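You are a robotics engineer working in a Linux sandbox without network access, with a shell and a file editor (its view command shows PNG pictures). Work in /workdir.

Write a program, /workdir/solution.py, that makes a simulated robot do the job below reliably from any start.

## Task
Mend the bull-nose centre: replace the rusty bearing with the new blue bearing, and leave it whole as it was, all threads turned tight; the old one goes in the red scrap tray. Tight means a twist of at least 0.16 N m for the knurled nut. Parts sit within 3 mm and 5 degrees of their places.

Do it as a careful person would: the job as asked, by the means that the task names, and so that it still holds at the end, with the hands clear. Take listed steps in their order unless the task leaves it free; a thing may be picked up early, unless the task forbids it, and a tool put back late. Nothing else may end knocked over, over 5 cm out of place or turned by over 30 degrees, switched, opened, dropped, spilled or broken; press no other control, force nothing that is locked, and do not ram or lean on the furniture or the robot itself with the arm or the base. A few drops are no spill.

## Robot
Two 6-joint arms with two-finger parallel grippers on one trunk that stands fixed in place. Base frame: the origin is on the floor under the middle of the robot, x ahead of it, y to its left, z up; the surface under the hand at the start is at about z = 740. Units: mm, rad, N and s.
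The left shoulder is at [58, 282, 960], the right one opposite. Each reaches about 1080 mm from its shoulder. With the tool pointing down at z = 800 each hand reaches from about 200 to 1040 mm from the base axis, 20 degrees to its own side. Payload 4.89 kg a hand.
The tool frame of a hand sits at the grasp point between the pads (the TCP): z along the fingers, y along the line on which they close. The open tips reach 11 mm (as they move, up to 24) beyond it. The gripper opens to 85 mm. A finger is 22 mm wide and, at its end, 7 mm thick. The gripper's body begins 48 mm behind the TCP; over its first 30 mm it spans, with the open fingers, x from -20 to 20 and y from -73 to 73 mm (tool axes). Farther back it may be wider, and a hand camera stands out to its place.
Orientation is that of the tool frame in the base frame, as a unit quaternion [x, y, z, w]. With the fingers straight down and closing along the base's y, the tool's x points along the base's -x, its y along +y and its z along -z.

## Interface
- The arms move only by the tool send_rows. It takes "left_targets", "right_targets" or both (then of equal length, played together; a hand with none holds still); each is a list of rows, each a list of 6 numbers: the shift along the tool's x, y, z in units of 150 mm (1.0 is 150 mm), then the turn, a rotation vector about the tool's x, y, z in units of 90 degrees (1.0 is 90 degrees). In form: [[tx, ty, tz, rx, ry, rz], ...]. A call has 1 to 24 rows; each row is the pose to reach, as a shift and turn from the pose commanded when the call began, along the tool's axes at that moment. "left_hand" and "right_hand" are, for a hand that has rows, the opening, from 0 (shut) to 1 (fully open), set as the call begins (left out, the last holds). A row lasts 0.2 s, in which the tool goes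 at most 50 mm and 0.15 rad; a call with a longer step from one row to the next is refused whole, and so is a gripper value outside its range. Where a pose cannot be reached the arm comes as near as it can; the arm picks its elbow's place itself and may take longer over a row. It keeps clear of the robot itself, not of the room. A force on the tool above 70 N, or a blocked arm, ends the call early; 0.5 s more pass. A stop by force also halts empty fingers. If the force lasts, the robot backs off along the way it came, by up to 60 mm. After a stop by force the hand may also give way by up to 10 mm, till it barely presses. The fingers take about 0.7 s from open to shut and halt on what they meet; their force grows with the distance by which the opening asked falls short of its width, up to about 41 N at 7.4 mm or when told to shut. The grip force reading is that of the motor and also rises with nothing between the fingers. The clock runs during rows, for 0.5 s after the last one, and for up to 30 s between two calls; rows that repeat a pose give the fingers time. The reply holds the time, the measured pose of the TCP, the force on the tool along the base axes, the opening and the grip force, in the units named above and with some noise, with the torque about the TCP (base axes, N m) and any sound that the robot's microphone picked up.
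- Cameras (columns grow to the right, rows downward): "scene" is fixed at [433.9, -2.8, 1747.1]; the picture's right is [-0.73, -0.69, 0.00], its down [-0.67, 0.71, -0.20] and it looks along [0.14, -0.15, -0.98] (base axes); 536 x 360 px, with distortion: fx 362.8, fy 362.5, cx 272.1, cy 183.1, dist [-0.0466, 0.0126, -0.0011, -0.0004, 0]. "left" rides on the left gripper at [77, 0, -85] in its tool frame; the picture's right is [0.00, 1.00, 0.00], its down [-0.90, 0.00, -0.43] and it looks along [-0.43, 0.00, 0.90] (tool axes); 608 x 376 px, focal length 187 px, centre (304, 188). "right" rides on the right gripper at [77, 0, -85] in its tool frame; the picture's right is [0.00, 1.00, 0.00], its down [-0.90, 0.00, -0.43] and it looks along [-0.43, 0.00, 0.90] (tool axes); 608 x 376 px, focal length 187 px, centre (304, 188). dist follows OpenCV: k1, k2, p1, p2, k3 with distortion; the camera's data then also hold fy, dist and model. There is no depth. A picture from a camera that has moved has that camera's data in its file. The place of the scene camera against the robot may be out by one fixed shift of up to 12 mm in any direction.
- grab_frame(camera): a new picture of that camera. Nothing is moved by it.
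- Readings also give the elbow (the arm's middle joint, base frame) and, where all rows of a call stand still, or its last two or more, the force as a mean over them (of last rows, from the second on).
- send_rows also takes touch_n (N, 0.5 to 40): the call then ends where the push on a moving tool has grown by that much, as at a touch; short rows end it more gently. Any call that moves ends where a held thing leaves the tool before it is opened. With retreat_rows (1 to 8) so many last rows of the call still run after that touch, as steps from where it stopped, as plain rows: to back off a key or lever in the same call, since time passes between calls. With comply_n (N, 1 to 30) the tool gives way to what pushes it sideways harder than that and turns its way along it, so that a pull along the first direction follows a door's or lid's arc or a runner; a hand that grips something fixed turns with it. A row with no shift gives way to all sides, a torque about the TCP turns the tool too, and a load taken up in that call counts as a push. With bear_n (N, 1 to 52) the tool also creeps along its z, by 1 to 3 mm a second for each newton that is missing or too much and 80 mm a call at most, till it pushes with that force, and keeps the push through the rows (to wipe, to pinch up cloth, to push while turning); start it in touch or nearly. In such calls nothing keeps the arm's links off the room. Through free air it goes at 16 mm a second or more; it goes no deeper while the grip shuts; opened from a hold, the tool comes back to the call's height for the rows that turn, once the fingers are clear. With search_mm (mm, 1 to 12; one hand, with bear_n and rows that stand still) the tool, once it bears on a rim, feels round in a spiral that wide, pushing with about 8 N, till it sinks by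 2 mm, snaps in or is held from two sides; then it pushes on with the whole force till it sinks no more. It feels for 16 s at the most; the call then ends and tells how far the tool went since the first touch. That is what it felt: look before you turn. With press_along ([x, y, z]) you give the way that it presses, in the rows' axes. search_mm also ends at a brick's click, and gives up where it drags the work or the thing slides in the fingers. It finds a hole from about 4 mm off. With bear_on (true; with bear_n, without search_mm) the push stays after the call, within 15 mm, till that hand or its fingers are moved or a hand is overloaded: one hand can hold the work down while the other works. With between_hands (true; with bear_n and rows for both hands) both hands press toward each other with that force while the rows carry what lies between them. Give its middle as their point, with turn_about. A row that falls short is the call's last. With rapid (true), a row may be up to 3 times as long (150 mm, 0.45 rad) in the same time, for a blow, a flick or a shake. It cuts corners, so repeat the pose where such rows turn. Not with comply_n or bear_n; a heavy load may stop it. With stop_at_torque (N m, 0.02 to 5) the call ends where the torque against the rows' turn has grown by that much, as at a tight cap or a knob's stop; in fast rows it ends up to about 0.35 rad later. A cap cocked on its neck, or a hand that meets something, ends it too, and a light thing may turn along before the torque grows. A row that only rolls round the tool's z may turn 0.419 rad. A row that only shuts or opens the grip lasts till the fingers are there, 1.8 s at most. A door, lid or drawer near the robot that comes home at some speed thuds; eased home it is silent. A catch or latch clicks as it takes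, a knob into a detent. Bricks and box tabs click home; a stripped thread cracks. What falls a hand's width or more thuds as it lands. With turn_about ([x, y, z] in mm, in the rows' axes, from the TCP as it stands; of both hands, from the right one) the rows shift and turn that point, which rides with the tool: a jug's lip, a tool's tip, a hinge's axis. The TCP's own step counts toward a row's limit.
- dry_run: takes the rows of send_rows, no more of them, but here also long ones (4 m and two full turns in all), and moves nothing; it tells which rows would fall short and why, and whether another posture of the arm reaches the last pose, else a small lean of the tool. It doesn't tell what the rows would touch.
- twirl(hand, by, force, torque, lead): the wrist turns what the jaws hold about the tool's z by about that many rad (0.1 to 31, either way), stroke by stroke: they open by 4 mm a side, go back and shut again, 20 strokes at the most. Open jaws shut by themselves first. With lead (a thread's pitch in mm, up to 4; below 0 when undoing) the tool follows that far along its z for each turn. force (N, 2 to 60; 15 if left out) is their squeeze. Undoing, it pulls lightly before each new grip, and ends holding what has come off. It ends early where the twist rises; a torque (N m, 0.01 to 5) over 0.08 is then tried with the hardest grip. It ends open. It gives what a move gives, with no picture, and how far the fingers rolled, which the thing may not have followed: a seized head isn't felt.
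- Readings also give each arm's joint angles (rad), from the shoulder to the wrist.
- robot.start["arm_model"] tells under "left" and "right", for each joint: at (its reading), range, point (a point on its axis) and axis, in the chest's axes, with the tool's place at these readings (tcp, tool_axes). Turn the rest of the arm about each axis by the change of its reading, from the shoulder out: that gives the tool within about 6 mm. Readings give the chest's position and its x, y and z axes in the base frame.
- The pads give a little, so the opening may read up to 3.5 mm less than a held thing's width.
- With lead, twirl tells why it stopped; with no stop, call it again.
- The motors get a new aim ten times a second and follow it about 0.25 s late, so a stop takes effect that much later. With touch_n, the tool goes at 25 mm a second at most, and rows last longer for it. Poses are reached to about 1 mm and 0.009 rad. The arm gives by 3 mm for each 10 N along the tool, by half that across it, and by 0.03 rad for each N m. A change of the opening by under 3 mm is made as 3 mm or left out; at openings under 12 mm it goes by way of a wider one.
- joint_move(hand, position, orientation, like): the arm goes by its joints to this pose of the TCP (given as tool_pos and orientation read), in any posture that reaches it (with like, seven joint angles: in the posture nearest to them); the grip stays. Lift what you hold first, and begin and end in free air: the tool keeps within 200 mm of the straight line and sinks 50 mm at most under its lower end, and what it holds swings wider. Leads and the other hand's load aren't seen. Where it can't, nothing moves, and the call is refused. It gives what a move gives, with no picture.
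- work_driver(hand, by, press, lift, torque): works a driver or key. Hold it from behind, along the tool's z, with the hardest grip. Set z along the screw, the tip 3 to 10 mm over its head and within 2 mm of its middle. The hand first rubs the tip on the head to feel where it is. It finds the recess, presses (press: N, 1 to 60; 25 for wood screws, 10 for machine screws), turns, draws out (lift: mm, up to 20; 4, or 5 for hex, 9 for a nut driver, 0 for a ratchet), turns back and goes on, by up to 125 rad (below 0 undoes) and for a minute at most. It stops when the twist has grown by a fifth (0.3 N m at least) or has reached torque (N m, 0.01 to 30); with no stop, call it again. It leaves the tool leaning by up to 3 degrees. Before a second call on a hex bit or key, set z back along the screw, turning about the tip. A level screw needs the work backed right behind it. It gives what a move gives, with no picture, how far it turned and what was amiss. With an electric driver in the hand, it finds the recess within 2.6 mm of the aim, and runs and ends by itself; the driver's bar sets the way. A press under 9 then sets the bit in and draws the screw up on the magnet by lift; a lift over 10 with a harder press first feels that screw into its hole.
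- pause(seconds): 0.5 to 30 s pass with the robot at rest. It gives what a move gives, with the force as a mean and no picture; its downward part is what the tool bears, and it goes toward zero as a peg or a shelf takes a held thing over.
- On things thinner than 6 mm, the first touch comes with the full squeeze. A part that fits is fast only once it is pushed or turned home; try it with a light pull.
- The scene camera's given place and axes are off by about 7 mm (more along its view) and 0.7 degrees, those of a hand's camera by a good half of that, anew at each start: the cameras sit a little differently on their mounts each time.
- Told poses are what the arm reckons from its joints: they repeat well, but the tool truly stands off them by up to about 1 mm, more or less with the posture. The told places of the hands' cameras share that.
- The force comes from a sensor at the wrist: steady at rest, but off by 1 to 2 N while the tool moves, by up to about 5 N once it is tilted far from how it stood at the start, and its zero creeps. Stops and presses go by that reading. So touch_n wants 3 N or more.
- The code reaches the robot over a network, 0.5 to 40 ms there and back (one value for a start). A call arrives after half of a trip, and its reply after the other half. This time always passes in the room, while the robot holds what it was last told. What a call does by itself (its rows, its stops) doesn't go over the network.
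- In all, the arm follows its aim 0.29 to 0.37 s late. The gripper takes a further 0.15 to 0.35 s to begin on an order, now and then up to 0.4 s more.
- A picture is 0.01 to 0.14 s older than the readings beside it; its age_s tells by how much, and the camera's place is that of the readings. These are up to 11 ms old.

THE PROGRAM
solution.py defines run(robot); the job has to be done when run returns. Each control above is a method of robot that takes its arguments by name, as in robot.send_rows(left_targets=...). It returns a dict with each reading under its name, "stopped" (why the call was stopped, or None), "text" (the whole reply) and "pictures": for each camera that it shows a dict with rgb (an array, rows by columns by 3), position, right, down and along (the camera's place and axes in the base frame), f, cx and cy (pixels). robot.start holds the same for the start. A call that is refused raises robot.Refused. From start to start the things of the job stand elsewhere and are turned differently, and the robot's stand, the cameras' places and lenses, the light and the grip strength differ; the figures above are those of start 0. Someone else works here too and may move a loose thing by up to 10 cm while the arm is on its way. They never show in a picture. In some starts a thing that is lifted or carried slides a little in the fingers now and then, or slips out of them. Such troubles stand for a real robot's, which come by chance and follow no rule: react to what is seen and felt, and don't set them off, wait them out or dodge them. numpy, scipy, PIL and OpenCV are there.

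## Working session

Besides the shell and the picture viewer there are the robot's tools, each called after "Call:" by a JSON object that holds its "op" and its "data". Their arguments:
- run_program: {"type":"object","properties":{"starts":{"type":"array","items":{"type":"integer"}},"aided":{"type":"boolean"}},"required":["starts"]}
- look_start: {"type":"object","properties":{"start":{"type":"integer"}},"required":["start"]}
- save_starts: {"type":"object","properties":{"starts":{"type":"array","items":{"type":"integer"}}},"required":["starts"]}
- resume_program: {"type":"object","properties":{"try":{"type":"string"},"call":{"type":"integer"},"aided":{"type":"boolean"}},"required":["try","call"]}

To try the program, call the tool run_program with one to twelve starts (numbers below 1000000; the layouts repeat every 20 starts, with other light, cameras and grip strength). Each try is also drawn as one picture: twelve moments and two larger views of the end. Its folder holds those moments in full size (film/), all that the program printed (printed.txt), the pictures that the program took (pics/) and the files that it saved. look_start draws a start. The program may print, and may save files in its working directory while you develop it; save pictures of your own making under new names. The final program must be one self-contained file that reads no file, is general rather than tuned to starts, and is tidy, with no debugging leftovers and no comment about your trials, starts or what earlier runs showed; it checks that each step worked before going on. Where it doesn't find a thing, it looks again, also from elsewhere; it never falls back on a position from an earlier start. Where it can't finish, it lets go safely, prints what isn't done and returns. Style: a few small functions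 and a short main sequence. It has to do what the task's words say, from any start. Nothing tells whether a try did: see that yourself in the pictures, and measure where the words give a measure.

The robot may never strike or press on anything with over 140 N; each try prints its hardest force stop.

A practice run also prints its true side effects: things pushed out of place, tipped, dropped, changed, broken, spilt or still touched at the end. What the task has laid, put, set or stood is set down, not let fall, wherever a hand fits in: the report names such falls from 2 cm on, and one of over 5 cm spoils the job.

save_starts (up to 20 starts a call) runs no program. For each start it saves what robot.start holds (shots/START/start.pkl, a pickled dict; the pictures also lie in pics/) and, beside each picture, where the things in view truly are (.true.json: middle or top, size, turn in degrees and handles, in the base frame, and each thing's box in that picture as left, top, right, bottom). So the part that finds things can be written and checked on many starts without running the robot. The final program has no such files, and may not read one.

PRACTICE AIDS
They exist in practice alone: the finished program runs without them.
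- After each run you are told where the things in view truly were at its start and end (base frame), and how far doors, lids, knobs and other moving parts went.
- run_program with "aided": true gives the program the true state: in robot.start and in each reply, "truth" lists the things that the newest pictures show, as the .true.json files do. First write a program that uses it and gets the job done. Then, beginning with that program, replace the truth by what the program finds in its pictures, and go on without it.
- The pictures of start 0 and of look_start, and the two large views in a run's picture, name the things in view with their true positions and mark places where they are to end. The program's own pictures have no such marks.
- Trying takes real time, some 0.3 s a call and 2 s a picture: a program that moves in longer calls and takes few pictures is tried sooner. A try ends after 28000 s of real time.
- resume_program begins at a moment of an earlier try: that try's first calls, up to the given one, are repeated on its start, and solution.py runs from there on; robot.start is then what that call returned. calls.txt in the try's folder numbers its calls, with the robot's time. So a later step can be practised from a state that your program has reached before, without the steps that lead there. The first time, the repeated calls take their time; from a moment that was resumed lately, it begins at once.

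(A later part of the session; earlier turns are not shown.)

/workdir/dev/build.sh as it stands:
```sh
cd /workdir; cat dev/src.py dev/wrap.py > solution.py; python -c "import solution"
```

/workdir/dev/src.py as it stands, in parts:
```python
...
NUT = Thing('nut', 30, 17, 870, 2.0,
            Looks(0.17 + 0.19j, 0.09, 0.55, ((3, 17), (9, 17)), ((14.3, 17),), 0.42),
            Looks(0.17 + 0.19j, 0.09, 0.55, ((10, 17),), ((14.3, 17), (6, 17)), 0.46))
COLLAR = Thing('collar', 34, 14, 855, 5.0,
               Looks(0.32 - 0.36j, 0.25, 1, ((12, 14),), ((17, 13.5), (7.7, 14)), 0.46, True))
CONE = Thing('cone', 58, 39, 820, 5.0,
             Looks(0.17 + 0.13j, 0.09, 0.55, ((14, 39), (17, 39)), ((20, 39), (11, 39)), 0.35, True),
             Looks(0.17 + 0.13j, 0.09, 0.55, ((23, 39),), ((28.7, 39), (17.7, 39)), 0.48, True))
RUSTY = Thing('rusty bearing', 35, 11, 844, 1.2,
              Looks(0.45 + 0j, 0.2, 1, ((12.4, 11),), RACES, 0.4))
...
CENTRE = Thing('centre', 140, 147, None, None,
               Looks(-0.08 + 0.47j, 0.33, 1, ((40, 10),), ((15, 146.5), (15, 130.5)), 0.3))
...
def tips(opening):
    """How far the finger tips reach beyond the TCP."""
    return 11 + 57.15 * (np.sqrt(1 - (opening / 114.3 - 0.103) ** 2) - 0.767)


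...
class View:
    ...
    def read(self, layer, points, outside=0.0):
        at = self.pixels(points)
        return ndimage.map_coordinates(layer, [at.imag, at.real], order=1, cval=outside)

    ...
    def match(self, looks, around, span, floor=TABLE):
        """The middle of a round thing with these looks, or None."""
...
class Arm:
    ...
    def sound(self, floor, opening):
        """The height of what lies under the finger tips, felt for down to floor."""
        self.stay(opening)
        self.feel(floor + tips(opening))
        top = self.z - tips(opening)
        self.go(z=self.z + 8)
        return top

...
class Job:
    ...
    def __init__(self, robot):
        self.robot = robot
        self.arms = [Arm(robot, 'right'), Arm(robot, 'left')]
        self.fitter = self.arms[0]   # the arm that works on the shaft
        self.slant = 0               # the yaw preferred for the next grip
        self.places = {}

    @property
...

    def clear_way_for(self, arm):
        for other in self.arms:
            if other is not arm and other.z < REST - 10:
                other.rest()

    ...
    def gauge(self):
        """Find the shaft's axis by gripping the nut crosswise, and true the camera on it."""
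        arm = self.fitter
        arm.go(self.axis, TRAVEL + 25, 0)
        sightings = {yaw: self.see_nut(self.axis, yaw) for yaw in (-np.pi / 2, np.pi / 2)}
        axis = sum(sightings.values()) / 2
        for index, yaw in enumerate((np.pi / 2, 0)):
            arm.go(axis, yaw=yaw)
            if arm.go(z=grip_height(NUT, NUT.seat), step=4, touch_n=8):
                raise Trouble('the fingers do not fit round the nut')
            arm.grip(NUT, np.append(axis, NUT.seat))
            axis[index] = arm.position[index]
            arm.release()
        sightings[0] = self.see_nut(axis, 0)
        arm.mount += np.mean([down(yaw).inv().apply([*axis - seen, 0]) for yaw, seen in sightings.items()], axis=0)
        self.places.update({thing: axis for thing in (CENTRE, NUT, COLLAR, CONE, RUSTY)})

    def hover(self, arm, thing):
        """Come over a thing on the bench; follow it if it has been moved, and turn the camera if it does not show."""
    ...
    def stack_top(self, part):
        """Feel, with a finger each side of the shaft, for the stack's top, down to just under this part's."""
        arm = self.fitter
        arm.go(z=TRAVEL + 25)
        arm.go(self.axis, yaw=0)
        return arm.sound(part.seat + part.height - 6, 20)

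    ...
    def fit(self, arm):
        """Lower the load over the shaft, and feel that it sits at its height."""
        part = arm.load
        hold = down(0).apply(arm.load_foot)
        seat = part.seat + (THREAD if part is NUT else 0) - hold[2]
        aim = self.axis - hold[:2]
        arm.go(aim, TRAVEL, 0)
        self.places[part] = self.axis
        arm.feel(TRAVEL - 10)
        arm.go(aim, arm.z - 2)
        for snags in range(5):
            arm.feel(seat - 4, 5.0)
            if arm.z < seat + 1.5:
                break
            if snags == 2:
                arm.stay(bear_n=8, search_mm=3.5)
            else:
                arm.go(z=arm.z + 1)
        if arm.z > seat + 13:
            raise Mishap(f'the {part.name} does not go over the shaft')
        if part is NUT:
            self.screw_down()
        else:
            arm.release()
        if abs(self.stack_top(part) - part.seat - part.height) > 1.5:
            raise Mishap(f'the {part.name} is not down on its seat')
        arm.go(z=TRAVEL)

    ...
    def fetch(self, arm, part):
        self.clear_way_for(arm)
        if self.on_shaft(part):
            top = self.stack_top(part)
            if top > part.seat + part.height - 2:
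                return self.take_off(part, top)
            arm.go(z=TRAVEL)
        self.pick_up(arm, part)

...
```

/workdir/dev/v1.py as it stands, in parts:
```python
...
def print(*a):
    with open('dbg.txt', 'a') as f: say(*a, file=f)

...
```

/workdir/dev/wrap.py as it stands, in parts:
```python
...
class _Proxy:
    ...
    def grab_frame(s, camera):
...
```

View /workdir/dev/v134.png

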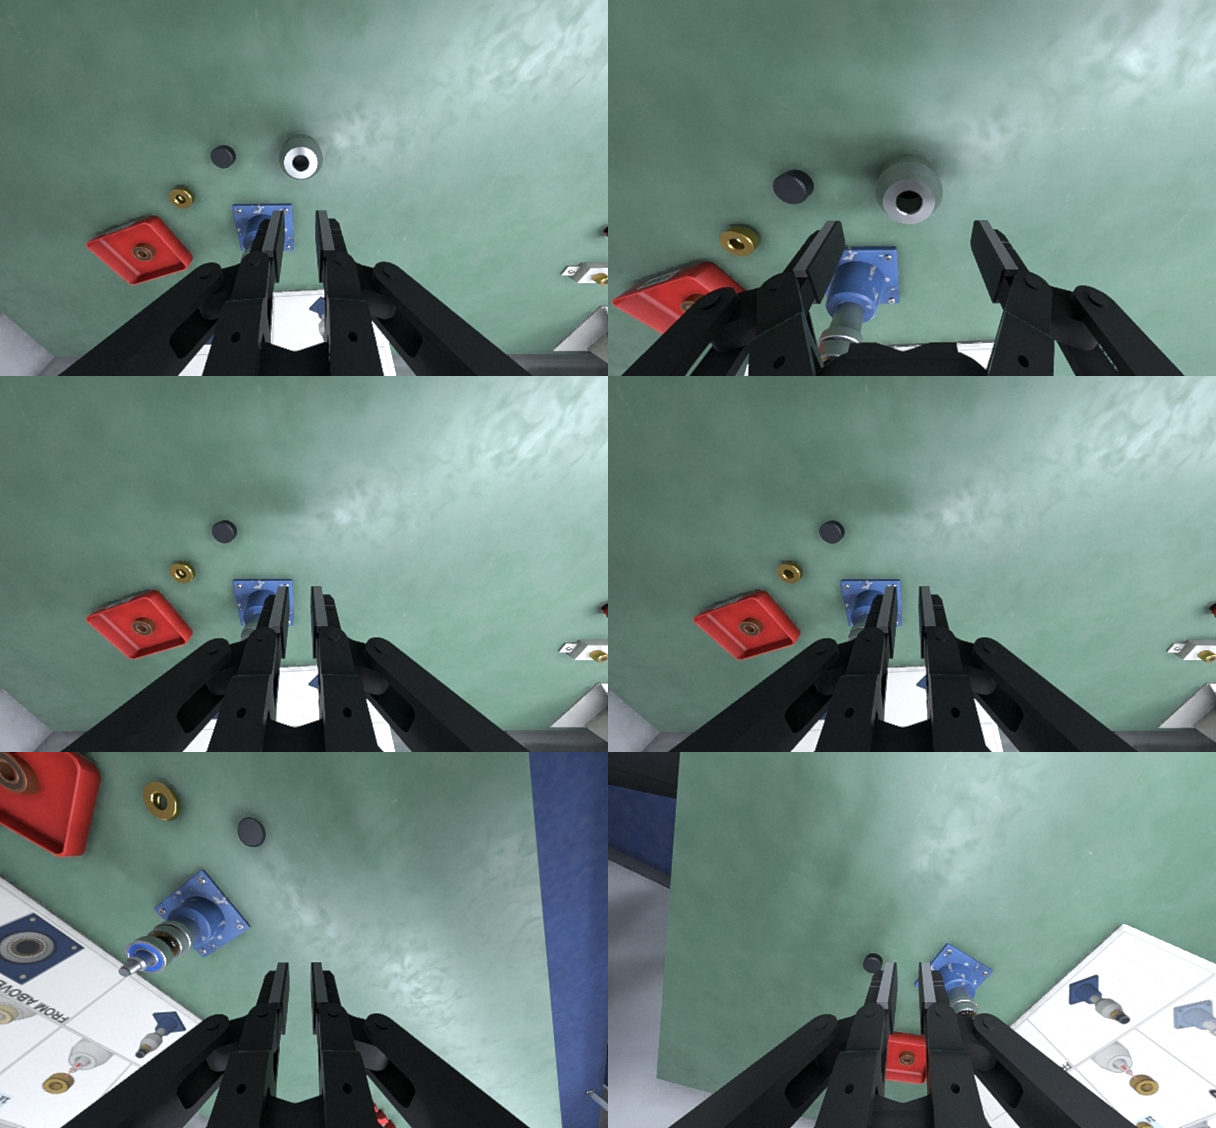

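```bash
cd /workdir; cat > dev/drops.py <<'EOF'
import sys,glob,re,numpy as np
rows=[]
for f in sorted(glob.glob('/workdir/runs/*/dbg.txt')):
    if len(sys.argv)>1 and f.split('/')[-2][:3]<sys.argv[1]: continue
    L=open(f).read().split('\n'); last=None; prev=None
    for i,l in enumerate(L):
        m=re.match(r'\s*(\d+) t=(\d+) (\w) (\S+) \[(.*?)\] F=\[(.*?)\] w=(\S+)(.*)',l)
        if m: prev,last=last,m
        q=re.match(r'!!! Mishap the (.*) slipped',l)
        if q and prev:
            key={'nut':'knurled nut','collar':'brass clamp collar','cone':'centre cone'}.get(q[1],q[1])
            p=np.array(prev[5].split(','),float); res=None
            for l2 in L[i:i+60]:
                t=re.match(r'\s*TRUTH '+key+r' \[(.*)\] tilt (\S+)',l2)
                if t: res=(np.array(t[1].split(','),float),t[2]); break
                if 'GRIP' in l2: break
            rows.append((q[1][:5],prev[4][-22:],f.split('/')[-2],round(p[2]),None if res is None else (round(np.linalg.norm(res[0][:2]-p[:2])),round(res[0][2]),res[1])))
for r in sorted(rows,key=lambda r:r[:2]): print(*r)
EOF
python dev/drops.py 020 | head -120
```

```text
blue  ee_hands/park/set_down 031_start38 924 (183, 745, '0')
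blue  fetch/pick_up 020_start33 925 (37, 745, '180')
blue  fetch/pick_up 023_start53 915 (53, 745, '180')
blue  fit 022_start37 924 None
blue  fit 031_start38 924 (151, 745, '180')
colla beside 031_start59 925 (223, 747, '0')
colla fetch/pick_up 033_start79 925 (111, 747, '0')
colla fetch/pick_up/grip 022_start37 769 (3, 747, '0')
colla fetch/take_off 032_start69 912 None
colla park/set_down 023_start47 925 (62, 747, '180')
cone fetch/pick_up 023_start47 860 None
cone fetch/pick_up 033_start85 862 (7, 759, '0')
cone fetch/pick_up 034_start100 901 (29, 759, '0')
cone fetch/pick_up 034_start94 851 (72, 759, '0')
cone fetch/pick_up 044_start69 856 (5, 759, '0')
cone fetch/take_off 033_start85 882 None
cone fetch/take_off 034_start100 907 None
cone park 023_start53 945 (16, 759, '0')
cone park/set_down 022_start37 926 None
cone park/set_down 023_start55 926 (41, 759, '0')
cone park/set_down 029_start41 1018 (38, 759, '180')
cone park/set_down 031_start43 925 (256, 759, '0')
nut beside 031_start38 803 (20, 748, '0')
nut ee_hands/park/set_down 030_start60 786 (2, 748, '180')
nut fetch/pick_up 030_start59 846 (2, 748, '180')
nut fetch/pick_up 032_start65 876 (71, 748, '180')
nut fetch/pick_up 034_start96 895 (45, 748, '0')
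nut fetch/pick_up/grip 022_start41 765 (36, 748, '0')
nut fetch/take_off 020_start33 925 (69, 748, '0')
nut park/set_down 023_start50 786 (8, 748, '0')
nut park/set_down 023_start51 827 (37, 748, '180')
nut park/set_down 023_start53 925 (166, 748, '0')
nut park/set_down 029_start40 786 (11, 748, '180')
nut park/set_down 034_start92 925 (22, 748, '0')
nut turn_over/face 028_start44 1029 None
rusty fetch/take_off 023_start58 925 None
```

```bash
cd /workdir; bash dev/build.sh; sed -n '150,260p' runs/050_start133/calls.txt | awk '{printf "%s:%s:%s  ", $1,$2,substr($4,1,4)}'
```

```text
150:364.7:grab  151:366.6:send  152:367.9:send  153:367.9:grab  154:370.0:send  155:370.0:grab  156:371.3:send  157:373.1:send  158:373.1:grab  159:374.5:send  160:375.7:send  161:378.7:send  162:380.4:send  163:382.8:send  164:385.0:send  165:387.4:send  166:388.7:send  167:392.9:send  168:397.1:send  169:398.7:send  170:400.4:send  171:401.6:send  172:403.2:send  173:407.7:send  174:412.1:send  175:416.3:send  176:417.6:send  177:418.8:send  178:420.0:send  179:421.3:send  180:422.5:send  181:426.9:send  182:431.4:send  183:435.6:send  184:436.8:send  185:438.6:send  186:440.1:send  187:441.7:send  188:444.4:send  189:445.6:send  190:448.0:send  191:449.3:send  192:453.5:send  193:457.8:send  194:459.8:send  195:461.4:send  196:462.7:send  197:464.3:send  198:468.6:send  199:472.8:send  200:476.8:send  201:478.0:send  202:479.2:send  203:480.5:send  204:481.7:send  205:482.9:send  206:487.4:send  207:491.8:send  208:496.1:send  209:497.3:send  210:499.1:send  211:500.6:send  212:502.4:send  213:505.1:send  214:506.3:send  215:508.7:send  216:510.0:send  217:514.2:send  218:518.4:send  219:520.5:send  220:522.1:send  221:523.4:send  222:525.2:send  223:529.5:send  224:533.7:send  225:537.7:send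  226:538.9:send  227:540.1:send  228:542.2:send  229:542.2:grab  230:544.3:send  231:546.0:send  232:546.0:grab  233:547.3:send  234:548.5:send  235:552.9:send  236:555.2:send  237:557.6:send  238:559.7:send  239:562.1:send  240:563.4:send  241:567.6:send  242:571.8:send  243:575.9:send  244:577.5:send  245:579.2:send  246:580.4:send  247:582.4:send  248:586.7:send  249:590.9:send  250:594.7:send  251:596.0:send  252:597.2:send  253:599.1:send  254:599.1:grab  255:601.0:send  256:602.8:send  257:602.8:grab  258:604.1:send  259:605.8:send  260:609.0:send  
```

Call:
{"op": "run_program", "data": {"starts": [133,134], "aided": true}}

```text
start 133: the program ran to its end; ended at 1096 s after 343 calls; force stops 0; side effects: none; picture: runs/051_start133/film.png
truly, at the start (base frame, mm): blue bearing middle [598.0, -44.0, 745.0], turned 16.0 degrees; centre cone middle [740.0, 50.0, 839.0], turned -90.0 degrees; brass clamp collar middle [740.0, 50.0, 862.0], turned -90.0 degrees; knurled nut middle [740.0, 50.0, 878.0], turned -90.0 degrees; centre scrap top [682.0, -180.0, 744.0], turned -90.0 degrees; red scrap tray middle [682.0, -180.0, 752.0], turned -90.0 degrees
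truly, at the end (base frame, mm): blue bearing middle [740.0, 50.0, 849.0], turned -7.0 degrees; centre cone middle [740.0, 51.0, 839.0], turned -90.0 degrees; brass clamp collar middle [740.0, 50.0, 862.0], turned -90.0 degrees; knurled nut middle [740.0, 50.0, 878.0], turned 45.0 degrees; rusty bearing middle [688.0, -180.0, 749.0], turned -90.0 degrees; centre scrap top [682.0, -180.0, 744.0], turned -90.0 degrees
Trying again: the blue bearing is no longer there.
Trying again: the nut is not down on its seat.
Done: the blue bearing is in, the nut is tight and the rusty bearing is in the tray.

start 134: the program ran to its end; ended at 819 s after 311 calls; force stops 0; side effects: none; picture: runs/051_start134/film.png
truly, at the start (base frame, mm): blue bearing middle [670.0, -86.0, 745.0], turned -108.0 degrees; centre cone middle [840.0, 50.0, 839.0], turned -90.0 degrees; brass clamp collar middle [840.0, 50.0, 862.0], turned -90.0 degrees; knurled nut middle [840.0, 50.0, 878.0], turned -90.0 degrees; centre scrap top [882.0, -168.0, 744.0], turned -70.0 degrees
truly, at the end (base frame, mm): centre cone middle [840.0, 51.0, 839.0], turned -90.0 degrees; brass clamp collar middle [840.0, 50.0, 862.0], turned -90.0 degrees; knurled nut middle [840.0, 50.0, 879.0], turned 19.0 degrees; rusty bearing middle [886.0, -171.0, 749.0], turned -99.0 degrees; centre scrap top [882.0, -168.0, 744.0], turned -70.0 degrees
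Trying again: the collar slipped out of the hand.
Done: the blue bearing is in, the nut is tight and the rusty bearing is in the tray.
```

```bash
cd /workdir; python dev/summ.py 051; grep -n -E "sound/feel|twirl|screw_down|!!!|FIT" runs/051_start133/dbg.txt | cut -c1-230
```

```text
051_start133 r blue[ 0.3 -0.4][-0.1] cone[0.3 0.3][0.0] coll[ 0.  -0.1][-0.4] nut[ 0.1 -0.2][0.1] nut[0.1 0. ][0.8] 
      157 fetch/pick_up/inspect !!! Mishap the blue bearing is no longer there
      263 fit/stack_top/sound !!! Mishap the nut is not down on its seat
051_start134 l blue[ 0.5 -0.3][1.6, 1.6, 1.7, 1.7, 1.8] cone[0.2 0.2][-0.1] coll[-0.2 -0.2][-0.3] nut[ 0.3 -0.2][0.2] 
      103 t=278 l fetch/take_off [840.0, 50.3, 924.6] F=[0.3, 0.7, 0.5] w=16.3       ['stopped in row 8 (left hand): the held thing left the tool; the c
      104 fetch/take_off/release !!! Mishap the collar slipped out of the hand
40: 28 t=50 r fetch/stack_top/sound/feel [739.8, 50.2, 927.3] F=[-0.2, 0.4, 0.9] w=19.8   
41: 29 t=54 r fetch/stack_top/sound/feel [739.5, 50.0, 909.7] F=[0.3, -0.1, 1.8] w=19.8 TOUCH  
113: 93 t=255 r fetch/stack_top/sound/feel [739.9, 50.2, 918.7] F=[0.2, 0.5, 1.4] w=20.5   
114: 94 t=260 r fetch/stack_top/sound/feel [739.4, 50.0, 892.0] F=[0.3, 0.3, 1.5] w=20.5 TOUCH  
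136:113 t=292 r fetch/stack_top/sound/feel [739.7, 50.4, 925.9] F=[0.1, 0.3, 1.1] w=19.8   
137:114 t=296 r fetch/stack_top/sound/feel [740.0, 50.3, 901.3] F=[0.0, 0.2, 1.0] w=19.8   
138:115 t=300 r fetch/stack_top/sound/feel [739.5, 50.3, 881.7] F=[-0.2, 0.8, 2.1] w=19.8 TOUCH  
161:134 t=335 r fetch/stack_top/sound/feel [739.7, 50.4, 925.0] F=[0.0, 0.5, 1.1] w=20.5   
162:135 t=339 r fetch/stack_top/sound/feel [740.0, 50.8, 899.0] F=[0.2, 0.2, 0.7] w=20.5   
163:136 t=343 r fetch/stack_top/sound/feel [739.5, 50.7, 877.7] F=[0.5, 0.4, 1.0] w=20.5 TOUCH  
190:!!! Mishap the blue bearing is no longer there
206:      FIT blue bearing aim [739.9, 50.2] seat 868.0
216:181 t=416 r fit/stack_top/sound/feel [739.6, 49.8, 924.6] F=[0.0, 0.4, 1.0] w=19.5   
217:182 t=421 r fit/stack_top/sound/feel [739.8, 50.2, 898.7] F=[-0.1, 0.3, 0.8] w=19.5   
218:183 t=425 r fit/stack_top/sound/feel [739.5, 50.2, 877.8] F=[0.1, 0.4, 1.8] w=19.5 TOUCH  
233:      FIT cone aim [739.4, 50.2] seat 844.6
244:206 t=473 r fit/stack_top/sound/feel [740.0, 50.5, 926.0] F=[0.1, 0.6, 1.2] w=19.8   
245:207 t=478 r fit/stack_top/sound/feel [739.8, 50.5, 901.3] F=[0.1, 0.1, 1.0] w=19.8   
246:208 t=482 r fit/stack_top/sound/feel [739.6, 50.3, 881.7] F=[0.5, 0.5, 0.7] w=19.8 TOUCH  
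257:218 t=496 r fetch/pick_up/inspect/sound/feel [612.8, 94.6, 787.1] F=[0.2, 0.3, 0.6] w=26.9   
258:219 t=498 r fetch/pick_up/inspect/sound/feel [612.8, 94.6, 777.1] F=[-0.4, -0.1, 1.3] w=26.9 TOUCH  
265:      FIT collar aim [739.8, 50.2] seat 883.2
275:234 t=531 r fit/stack_top/sound/feel [739.7, 50.3, 918.7] F=[0.3, 0.4, 1.2] w=19.8   
276:235 t=536 r fit/stack_top/sound/feel [739.7, 49.9, 892.1] F=[0.4, 0.2, 1.5] w=19.8 TOUCH  
291:      FIT nut aim [740.1, 50.2] seat 903.4
296:252 t=566 r fit/screw_down/turn_nut [740.0, 49.9, 903.0] F=[-0.8, -0.3, 4.3] w=28.8   
297:253 t=568 r fit/screw_down/turn_nut/feel [740.1, 50.0, 903.1] F=[-2.0, -1.6, -7.2] w=28.8   
298:254 t=570 r fit/screw_down/release [740.0, 50.0, 903.1] F=[0.4, 0.1, 0.9] w=43.2   
299:255 t=571 r fit/screw_down [739.8, 49.9, 907.2] F=[0.3, 0.1, 0.4] w=43.2   
300:256 t=636 r fit/screw_down [740.2, 50.7, 905.3] F=[0.2, 0.4, 0.7] w=44.2   ['fingers rolled: 15.882', 'strokes: 6']
301:257 t=709 r fit/screw_down [740.3, 50.3, 902.4] F=[0.2, 0.4, 0.5] w=43.5   ['fingers rolled: 13.858', 'strokes: 7', 'stopped: the twist at the wrist rose to the torque asked for']
305:261 t=718 r fit/stack_top/sound/feel [739.1, 49.9, 928.1] F=[0.5, 0.3, 0.6] w=20.5   
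306:262 t=722 r fit/stack_top/sound/feel [740.0, 50.1, 909.6] F=[0.2, 0.3, 2.0] w=20.5 TOUCH  
308:!!! Mishap the nut is not down on its seat
313:268 t=732 r fetch/stack_top/sound/feel [739.7, 50.2, 927.7] F=[0.3, 0.7, 0.9] w=20.5   
314:269 t=736 r fetch/stack_top/sound/feel [739.7, 50.6, 909.8] F=[0.2, 0.0, 1.5] w=20.5 TOUCH  
373:      FIT nut aim [739.6, 50.2] seat 903.7
379:326 t=927 r fit/screw_down/turn_nut [739.9, 50.4, 904.0] F=[-0.8, -0.4, 6.7] w=29.4   
380:327 t=929 r fit/screw_down/turn_nut/feel [739.9, 50.4, 904.0] F=[-1.7, -0.3, -1.6] w=29.4 TOUCH  
381:328 t=931 r fit/screw_down/release [739.9, 50.4, 904.0] F=[0.0, 0.1, 0.9] w=44.2   
382:329 t=932 r fit/screw_down [740.0, 50.4, 903.0] F=[-0.2, 0.3, 0.4] w=44.2   
383:330 t=999 r fit/screw_down [739.6, 49.8, 899.2] F=[0.1, 0.0, 0.8] w=44.8   ['fingers rolled: 15.882', 'strokes: 6']
384:331 t=1073 r fit/screw_down [740.0, 49.9, 896.8] F=[0.5, -0.1, 0.8] w=45.1   ['fingers rolled: 14.312', 'strokes: 7', 'stopped: the twist at the wrist rose to the torque asked for']
388:335 t=1081 r fit/stack_top/sound/feel [739.6, 50.2, 927.1] F=[0.2, -0.2, 0.6] w=20.5   
389:336 t=1085 r fit/stack_top/sound/feel [739.6, 50.2, 909.7] F=[-0.1, -0.7, 1.8] w=20.5 TOUCH  
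```

```bash
cd /workdir; cat > dev/bias.py <<'EOF'
import sys,glob,re,numpy as np
sys.path.insert(0,'/workdir/dev'); from src import tips
tops={'nut':887,'collar':869,'cone':859,'bearing':855}
allb=[];rep=[];coll=[]
for f in sorted(glob.glob('/workdir/runs/*/dbg.txt')):
    name=f.split('/')[-2]
    if name[:3]<sys.argv[1]: continue
    first={};later=[]
    for l in open(f):
        m=re.match(r'\s*(\d+) t=(\d+) (\w) (\S+) \[(.*?)\] F=\[(.*?)\] w=(\S+)(.*)',l)
        if not m or 'TOUCH' not in m[8]: continue
        z=float(m[5].split(',')[2])
        if m[4].endswith('inspect/sound/feel'): coll.append(z-tips(27)-754)
        if not m[4].endswith('stack_top/sound/feel'): continue
        t=z-tips(20); k=min(tops,key=lambda k:abs(tops[k]-1-t))
        if m[4].startswith('fetch') and k not in first: first[k]=t-tops[k]
        elif m[4].startswith('fit') and k in first: later.append((k,t-tops[k]-first[k]))
    if len(first)==4:
        allb.append([first[k] for k in tops]); rep+=later
        if min(first.values())<-1.35 or max(abs(d) for k,d in later or [(0,0)])>0.6: print(name,np.round(allb[-1],1),[(k,round(d,1)) for k,d in later])
a=np.array(allb); print(len(a),'mean',a.mean(0).round(2),'min',a.min(0).round(2),'max',a.max(0).round(2))
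print('vs nut', (a-a[:,:1]).min(0).round(2),(a-a[:,:1]).max(0).round(2))
for k in tops:
    d=np.array([d for kk,d in rep if kk==k]); print(k,len(d),d.mean().round(2),d.min().round(2),d.max().round(2))
print('collar on bench',np.round(sorted(coll),1))
EOF
python dev/bias.py 029
```

```text
030_start62 [-0.2 -0.4 -0.6 -0.6] [('bearing', np.float64(0.2)), ('cone', np.float64(0.0)), ('collar', np.float64(0.2)), ('nut', np.float64(-0.6))]
032_start72 [-1.1 -1.  -1.5 -1. ] [('bearing', np.float64(-0.3)), ('cone', np.float64(0.1)), ('collar', np.float64(0.1)), ('nut', np.float64(-0.1))]
044_start120 [-1.3 -1.2 -1.4 -1.3] [('bearing', np.float64(-0.2)), ('cone', np.float64(0.0)), ('collar', np.float64(0.3)), ('nut', np.float64(0.1))]
051_start133 [-1.5 -1.2 -1.5 -1.5] [('bearing', np.float64(0.1)), ('cone', np.float64(0.0)), ('collar', np.float64(0.1)), ('nut', np.float64(-0.1)), ('nut', np.float64(0.0))]
52 mean [-0.1   0.1  -0.23 -0.16] min [-1.47 -1.17 -1.47 -1.47] max [0.63 0.83 0.53 0.73]
vs nut [ 0.  -0.2 -0.5 -0.5] [0.  0.5 0.3 0.5]
nut 53 -0.01 -0.6 0.4
collar 52 0.02 -0.4 0.4
cone 52 0.03 -0.5 0.5
bearing 52 -0.04 -0.5 0.4
collar on bench [-4.6 -4.3 -4.3 -4.2 -3.8 -3.7 -0.8 -0.7 -0.7 -0.2 -0.2 -0.1 -0.1 -0.1
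 -0.  -0.  -0.  -0.   0.1  0.1  0.2  0.2  0.2  0.2  0.3  0.3  0.3  0.3
  0.3  0.3  0.4  0.4  0.4  0.4  0.4  0.4  0.4  0.4  0.5  0.5  0.5  0.5
  0.5  0.5  0.6  0.6  0.6  0.6  0.6  0.6  0.6  0.6  0.6  0.7  0.7  0.7
  0.8  0.8  0.9  1. ]
```

```bash
cd /workdir; cat > solution.py <<'EOF'
def run(robot):
    print(robot.start['text'][-500:])
    print(robot.start['left_tool_pos'])
    for i in range(12):
        r = robot.grab_frame(camera='scene')
        print(r.get('time'), [(t['centre'], t['tilt']) for t in r['truth'] if 'cone' in t['name']])
        robot.pause(seconds=0.5)
EOF
```

```text
(no output)
```

Call:
{"op": "resume_program", "data": {"try": "runs/050_start134", "call": 218, "aided": true}}

```text
start 134: the program ran to its end; ended at 505 s after 24 calls; force stops 0; side effects: centre cone is still touched; picture: runs/052_start134/film.png
truly, at the start (base frame, mm): blue bearing middle [670.0, -86.0, 745.0], turned -108.0 degrees; centre cone middle [840.0, 50.0, 839.0], turned -90.0 degrees; brass clamp collar middle [840.0, 50.0, 862.0], turned -90.0 degrees; knurled nut middle [840.0, 50.0, 878.0], turned -90.0 degrees; centre scrap top [882.0, -168.0, 744.0], turned -70.0 degrees
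truly, at the end (base frame, mm): thrust bearing middle [840.0, 50.0, 824.0], turned -90.0 degrees; spacer sleeve middle [840.0, 50.0, 837.0], turned -89.0 degrees; blue bearing middle [840.0, 50.0, 849.0], turned -108.0 degrees; centre cone middle [712.0, 114.0, 919.0], turned -90.0 degrees; brass clamp collar middle [776.0, -70.0, 747.0], turned -90.0 degrees; knurled nut middle [712.0, 6.0, 748.0], turned 65.0 degrees; rusty bearing middle [886.0, -171.0, 749.0], turned -78.0 degrees; centre scrap top [882.0, -168.0, 744.0], turned -70.0 degrees; red scrap tray middle [882.0, -168.0, 752.0], turned -70.0 degrees; leaflet middle [1103.0, 61.0, 873.0], turned -86.0 degrees
[292.9, 352.9, 1308.9]
right_tool_pos: [430.4, -400.5, 1130.1]
right_orientation: [-0.001, 1.0, 0.001, 0.001]
right_contact_force: [-0.9, 0.6, -0.4]
right_moment: [-0.07, -0.13, 0.0]
right_width: 48.0
right_finger_force: 0.2
right_joint angles: [-0.319, -0.353, 0.0, 1.89, 1.538, 1.569, -0.319]
right_elbow: [-77.1, -367.0, 1358.9]
left joints allow a turn about the tool's z of: [3.316, -2.793]
chest position: [0.2, 0.2, 960.0]
chest axes: [[1.0, 0.0, -0.0002], [0.0, 1.0, 0.0], [0.0002, 0.0, 1.0]]
[712.6, 113.9, 924.3]
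None [([712.0, 114.0, 919.0], 0)]
None [([712.0, 114.0, 919.0], 0)]
None [([712.0, 114.0, 919.0], 0)]
None [([712.0, 114.0, 919.0], 0)]
None [([712.0, 114.0, 919.0], 0)]
None [([712.0, 114.0, 919.0], 0)]
None [([712.0, 114.0, 919.0], 0)]
None [([712.0, 114.0, 919.0], 0)]
None [([712.0, 114.0, 919.0], 0)]
None [([712.0, 114.0, 919.0], 0)]
None [([712.0, 114.0, 919.0], 0)]
None [([712.0, 114.0, 919.0], 0)]
```

Call:
{"op": "resume_program", "data": {"try": "runs/050_start134", "call": 219, "aided": true}}

```text
start 134: the program ran to its end; ended at 507 s after 24 calls; force stops 0; side effects: centre cone is still touched; picture: runs/053_start134/film.png
truly, at the start (base frame, mm): blue bearing middle [670.0, -86.0, 745.0], turned -108.0 degrees; centre cone middle [840.0, 50.0, 839.0], turned -90.0 degrees; brass clamp collar middle [840.0, 50.0, 862.0], turned -90.0 degrees; knurled nut middle [840.0, 50.0, 878.0], turned -90.0 degrees; centre scrap top [882.0, -168.0, 744.0], turned -70.0 degrees
truly, at the end (base frame, mm): thrust bearing middle [840.0, 50.0, 824.0], turned -90.0 degrees; spacer sleeve middle [840.0, 50.0, 837.0], turned -89.0 degrees; blue bearing middle [840.0, 50.0, 849.0], turned -108.0 degrees; centre cone middle [839.0, 50.0, 920.0], turned -90.0 degrees; brass clamp collar middle [776.0, -70.0, 747.0], turned -90.0 degrees; knurled nut middle [712.0, 6.0, 748.0], turned 65.0 degrees; rusty bearing middle [886.0, -171.0, 749.0], turned -78.0 degrees; centre scrap top [882.0, -168.0, 744.0], turned -70.0 degrees; leaflet middle [1103.0, 61.0, 873.0], turned -86.0 degrees; red scrap tray middle [882.0, -168.0, 752.0], turned -70.0 degrees
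, 310.9, 1184.9]
right_tool_pos: [430.3, -400.6, 1130.2]
right_orientation: [0.0, 1.0, 0.001, 0.001]
right_contact_force: [-0.2, 0.2, -0.2]
right_moment: [-0.02, -0.02, -0.01]
right_width: 48.0
right_finger_force: 0.2
right_joint angles: [-0.319, -0.353, 0.0, 1.89, 1.538, 1.569, -0.319]
right_elbow: [-77.1, -367.0, 1358.9]
left joints allow a turn about the tool's z of: [3.316, -2.618]
chest position: [0.2, 0.2, 960.0]
chest axes: [[1.0, -0.0001, -0.0001], [0.0001, 1.0, 0.0], [0.0001, 0.0, 1.0]]
[839.4, 49.3, 925.3]
None [([839.0, 49.0, 920.0], 0)]
None [([839.0, 50.0, 920.0], 0)]
None [([839.0, 50.0, 920.0], 0)]
None [([839.0, 50.0, 920.0], 0)]
None [([839.0, 50.0, 920.0], 0)]
None [([839.0, 50.0, 920.0], 0)]
None [([839.0, 50.0, 920.0], 0)]
None [([839.0, 50.0, 920.0], 0)]
None [([839.0, 50.0, 920.0], 0)]
None [([839.0, 50.0, 920.0], 0)]
None [([839.0, 50.0, 920.0], 0)]
None [([839.0, 50.0, 920.0], 0)]
```

```bash
cd /workdir; cp dev/src.py dev/src_v4.py; python - <<'EOF'
s=open('dev/src.py').read()
def rep(a,b):
    global s
    assert s.count(a)==1,a
    s=s.replace(a,b)
rep("""        self.slant = 0               # the yaw preferred for the next grip
""","""        self.slant = 0               # the yaw preferred for the next grip
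        self.height_error = 0.0      # of the fitter's readings at the shaft
""")
rep("""    def clear_way_for(self, arm):
""","""    def seated_top(self, part):
        \"\"\"The height at which the fingers feel a part's top when it is on its seat.\"\"\"
        return part.seat + part.height + self.height_error

    def clear_way_for(self, arm):
""")
rep('''"""Find the shaft's axis by gripping the nut crosswise, and true the camera on it."""''',
    '''"""Find the shaft's axis by gripping the nut crosswise, and true the camera and the heights on the nut."""''')
rep("""        self.places.update({thing: axis for thing in (CENTRE, NUT, COLLAR, CONE, RUSTY)})
""","""        self.places.update({thing: axis for thing in (CENTRE, NUT, COLLAR, CONE, RUSTY)})
        self.height_error += self.stack_top(NUT) - self.seated_top(NUT)
""")
rep("return arm.sound(part.seat + part.height - 6, 20)","return arm.sound(self.seated_top(part) - 6, 20)")
rep("if abs(self.stack_top(part) - part.seat - part.height) > 1.5:","if abs(self.stack_top(part) - self.seated_top(part)) > 1.5:")
rep("if top > part.seat + part.height - 2:","if top > self.seated_top(part) - 2:")
open('dev/src.py','w').write(s)
EOF
diff dev/src_v4.py dev/src.py; awk 'length>120' dev/src.py; bash dev/build.sh
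```

```text
286a287
>         self.height_error = 0.0      # of the fitter's readings at the shaft
295a297,300
>     def seated_top(self, part):
>         """The height at which the fingers feel a part's top when it is on its seat."""
>         return part.seat + part.height + self.height_error
> 
347c352
<         """Find the shaft's axis by gripping the nut crosswise, and true the camera on it."""
---
>         """Find the shaft's axis by gripping the nut crosswise, and true the camera and the heights on the nut."""
361a367
>         self.height_error += self.stack_top(NUT) - self.seated_top(NUT)
386c392
<         return arm.sound(part.seat + part.height - 6, 20)
---
>         return arm.sound(self.seated_top(part) - 6, 20)
447c453
<         if abs(self.stack_top(part) - part.seat - part.height) > 1.5:
---
>         if abs(self.stack_top(part) - self.seated_top(part)) > 1.5:
575c581
<             if top > part.seat + part.height - 2:
---
>             if top > self.seated_top(part) - 2:
```

Call:
{"op": "run_program", "data": {"starts": [133,120,72,134], "aided": true}}

```text
start 133: the program ran to its end; ended at 747 s after 268 calls; force stops 0; side effects: none; picture: runs/054_start133/film.png
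truly, at the start (base frame, mm): blue bearing middle [598.0, -44.0, 745.0], turned 16.0 degrees; centre cone middle [740.0, 50.0, 839.0], turned -90.0 degrees; brass clamp collar middle [740.0, 50.0, 862.0], turned -90.0 degrees; knurled nut middle [740.0, 50.0, 878.0], turned -90.0 degrees; centre scrap top [682.0, -180.0, 744.0], turned -90.0 degrees; red scrap tray middle [682.0, -180.0, 752.0], turned -90.0 degrees
truly, at the end (base frame, mm): blue bearing middle [740.0, 50.0, 849.0], turned 16.0 degrees; centre cone middle [740.0, 50.0, 839.0], turned -90.0 degrees; brass clamp collar middle [740.0, 50.0, 862.0], turned -90.0 degrees; knurled nut middle [740.0, 50.0, 878.0], turned -30.0 degrees; rusty bearing middle [687.0, -180.0, 749.0], turned -90.0 degrees; centre scrap top [682.0, -180.0, 744.0], turned -90.0 degrees
Done: the blue bearing is in, the nut is tight and the rusty bearing is in the tray.

start 120: the program ran to its end; ended at 736 s after 268 calls; force stops 0; side effects: none; picture: runs/054_start120/film.png
truly, at the start (base frame, mm): blue bearing middle [525.0, 41.0, 745.0], turned -58.0 degrees; centre cone middle [640.0, 50.0, 839.0], turned -90.0 degrees; brass clamp collar middle [640.0, 50.0, 862.0], turned -90.0 degrees; knurled nut middle [640.0, 50.0, 878.0], turned -90.0 degrees; centre scrap top [667.0, -128.0, 744.0], turned 137.0 degrees; red scrap tray middle [667.0, -128.0, 752.0], turned 137.0 degrees
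truly, at the end (base frame, mm): blue bearing middle [640.0, 50.0, 849.0], turned -59.0 degrees; centre cone middle [640.0, 50.0, 839.0], turned -82.0 degrees; brass clamp collar middle [640.0, 50.0, 862.0], turned -90.0 degrees; knurled nut middle [640.0, 50.0, 879.0], turned -32.0 degrees; rusty bearing middle [672.0, -129.0, 749.0], turned -90.0 degrees; centre scrap top [667.0, -128.0, 744.0], turned 137.0 degrees
Done: the blue bearing is in, the nut is tight and the rusty bearing is in the tray.

start 72: the program ran to its end; ended at 765 s after 278 calls; force stops 0; side effects: none; picture: runs/054_start72/film.png
truly, at the start (base frame, mm): blue bearing middle [585.0, -111.0, 745.0], turned -91.0 degrees; centre cone middle [690.0, -50.0, 839.0], turned -90.0 degrees; brass clamp collar middle [690.0, -50.0, 862.0], turned -90.0 degrees; knurled nut middle [690.0, -50.0, 878.0], turned -90.0 degrees; centre scrap top [648.0, -351.0, 744.0], turned -95.0 degrees; red scrap tray middle [648.0, -351.0, 752.0], turned -95.0 degrees
truly, at the end (base frame, mm): blue bearing middle [690.0, -50.0, 849.0], turned -90.0 degrees; centre cone middle [690.0, -49.0, 839.0], turned -90.0 degrees; brass clamp collar middle [690.0, -50.0, 862.0], turned -90.0 degrees; knurled nut middle [690.0, -50.0, 879.0], turned -12.0 degrees; rusty bearing middle [650.0, -351.0, 749.0], turned -91.0 degrees; centre scrap top [648.0, -351.0, 744.0], turned -95.0 degrees; red scrap tray middle [648.0, -351.0, 752.0], turned -95.0 degrees
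Trying again: the blue bearing is no longer there.
Done: the blue bearing is in, the nut is tight and the rusty bearing is in the tray.

start 134: the program ran to its end; ended at 811 s after 307 calls; force stops 0; side effects: none; picture: runs/054_start134/film.png
truly, at the start (base frame, mm): blue bearing middle [670.0, -86.0, 745.0], turned -108.0 degrees; centre cone middle [840.0, 50.0, 839.0], turned -90.0 degrees; brass clamp collar middle [840.0, 50.0, 862.0], turned -90.0 degrees; knurled nut middle [840.0, 50.0, 878.0], turned -90.0 degrees; centre scrap top [882.0, -168.0, 744.0], turned -70.0 degrees
truly, at the end (base frame, mm): centre cone middle [840.0, 50.0, 839.0], turned -89.0 degrees; brass clamp collar middle [840.0, 50.0, 862.0], turned -90.0 degrees; knurled nut middle [840.0, 50.0, 879.0], turned 20.0 degrees; rusty bearing middle [886.0, -170.0, 749.0], turned -91.0 degrees; centre scrap top [882.0, -168.0, 744.0], turned -70.0 degrees
Done: the blue bearing is in, the nut is tight and the rusty bearing is in the tray.
```

```bash
cd /workdir; cp dev/src.py solution.py; python -c "import solution"; grep -n -E "truth|open\(|pickle|_dbg" solution.py
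```

```text
(no output)
```

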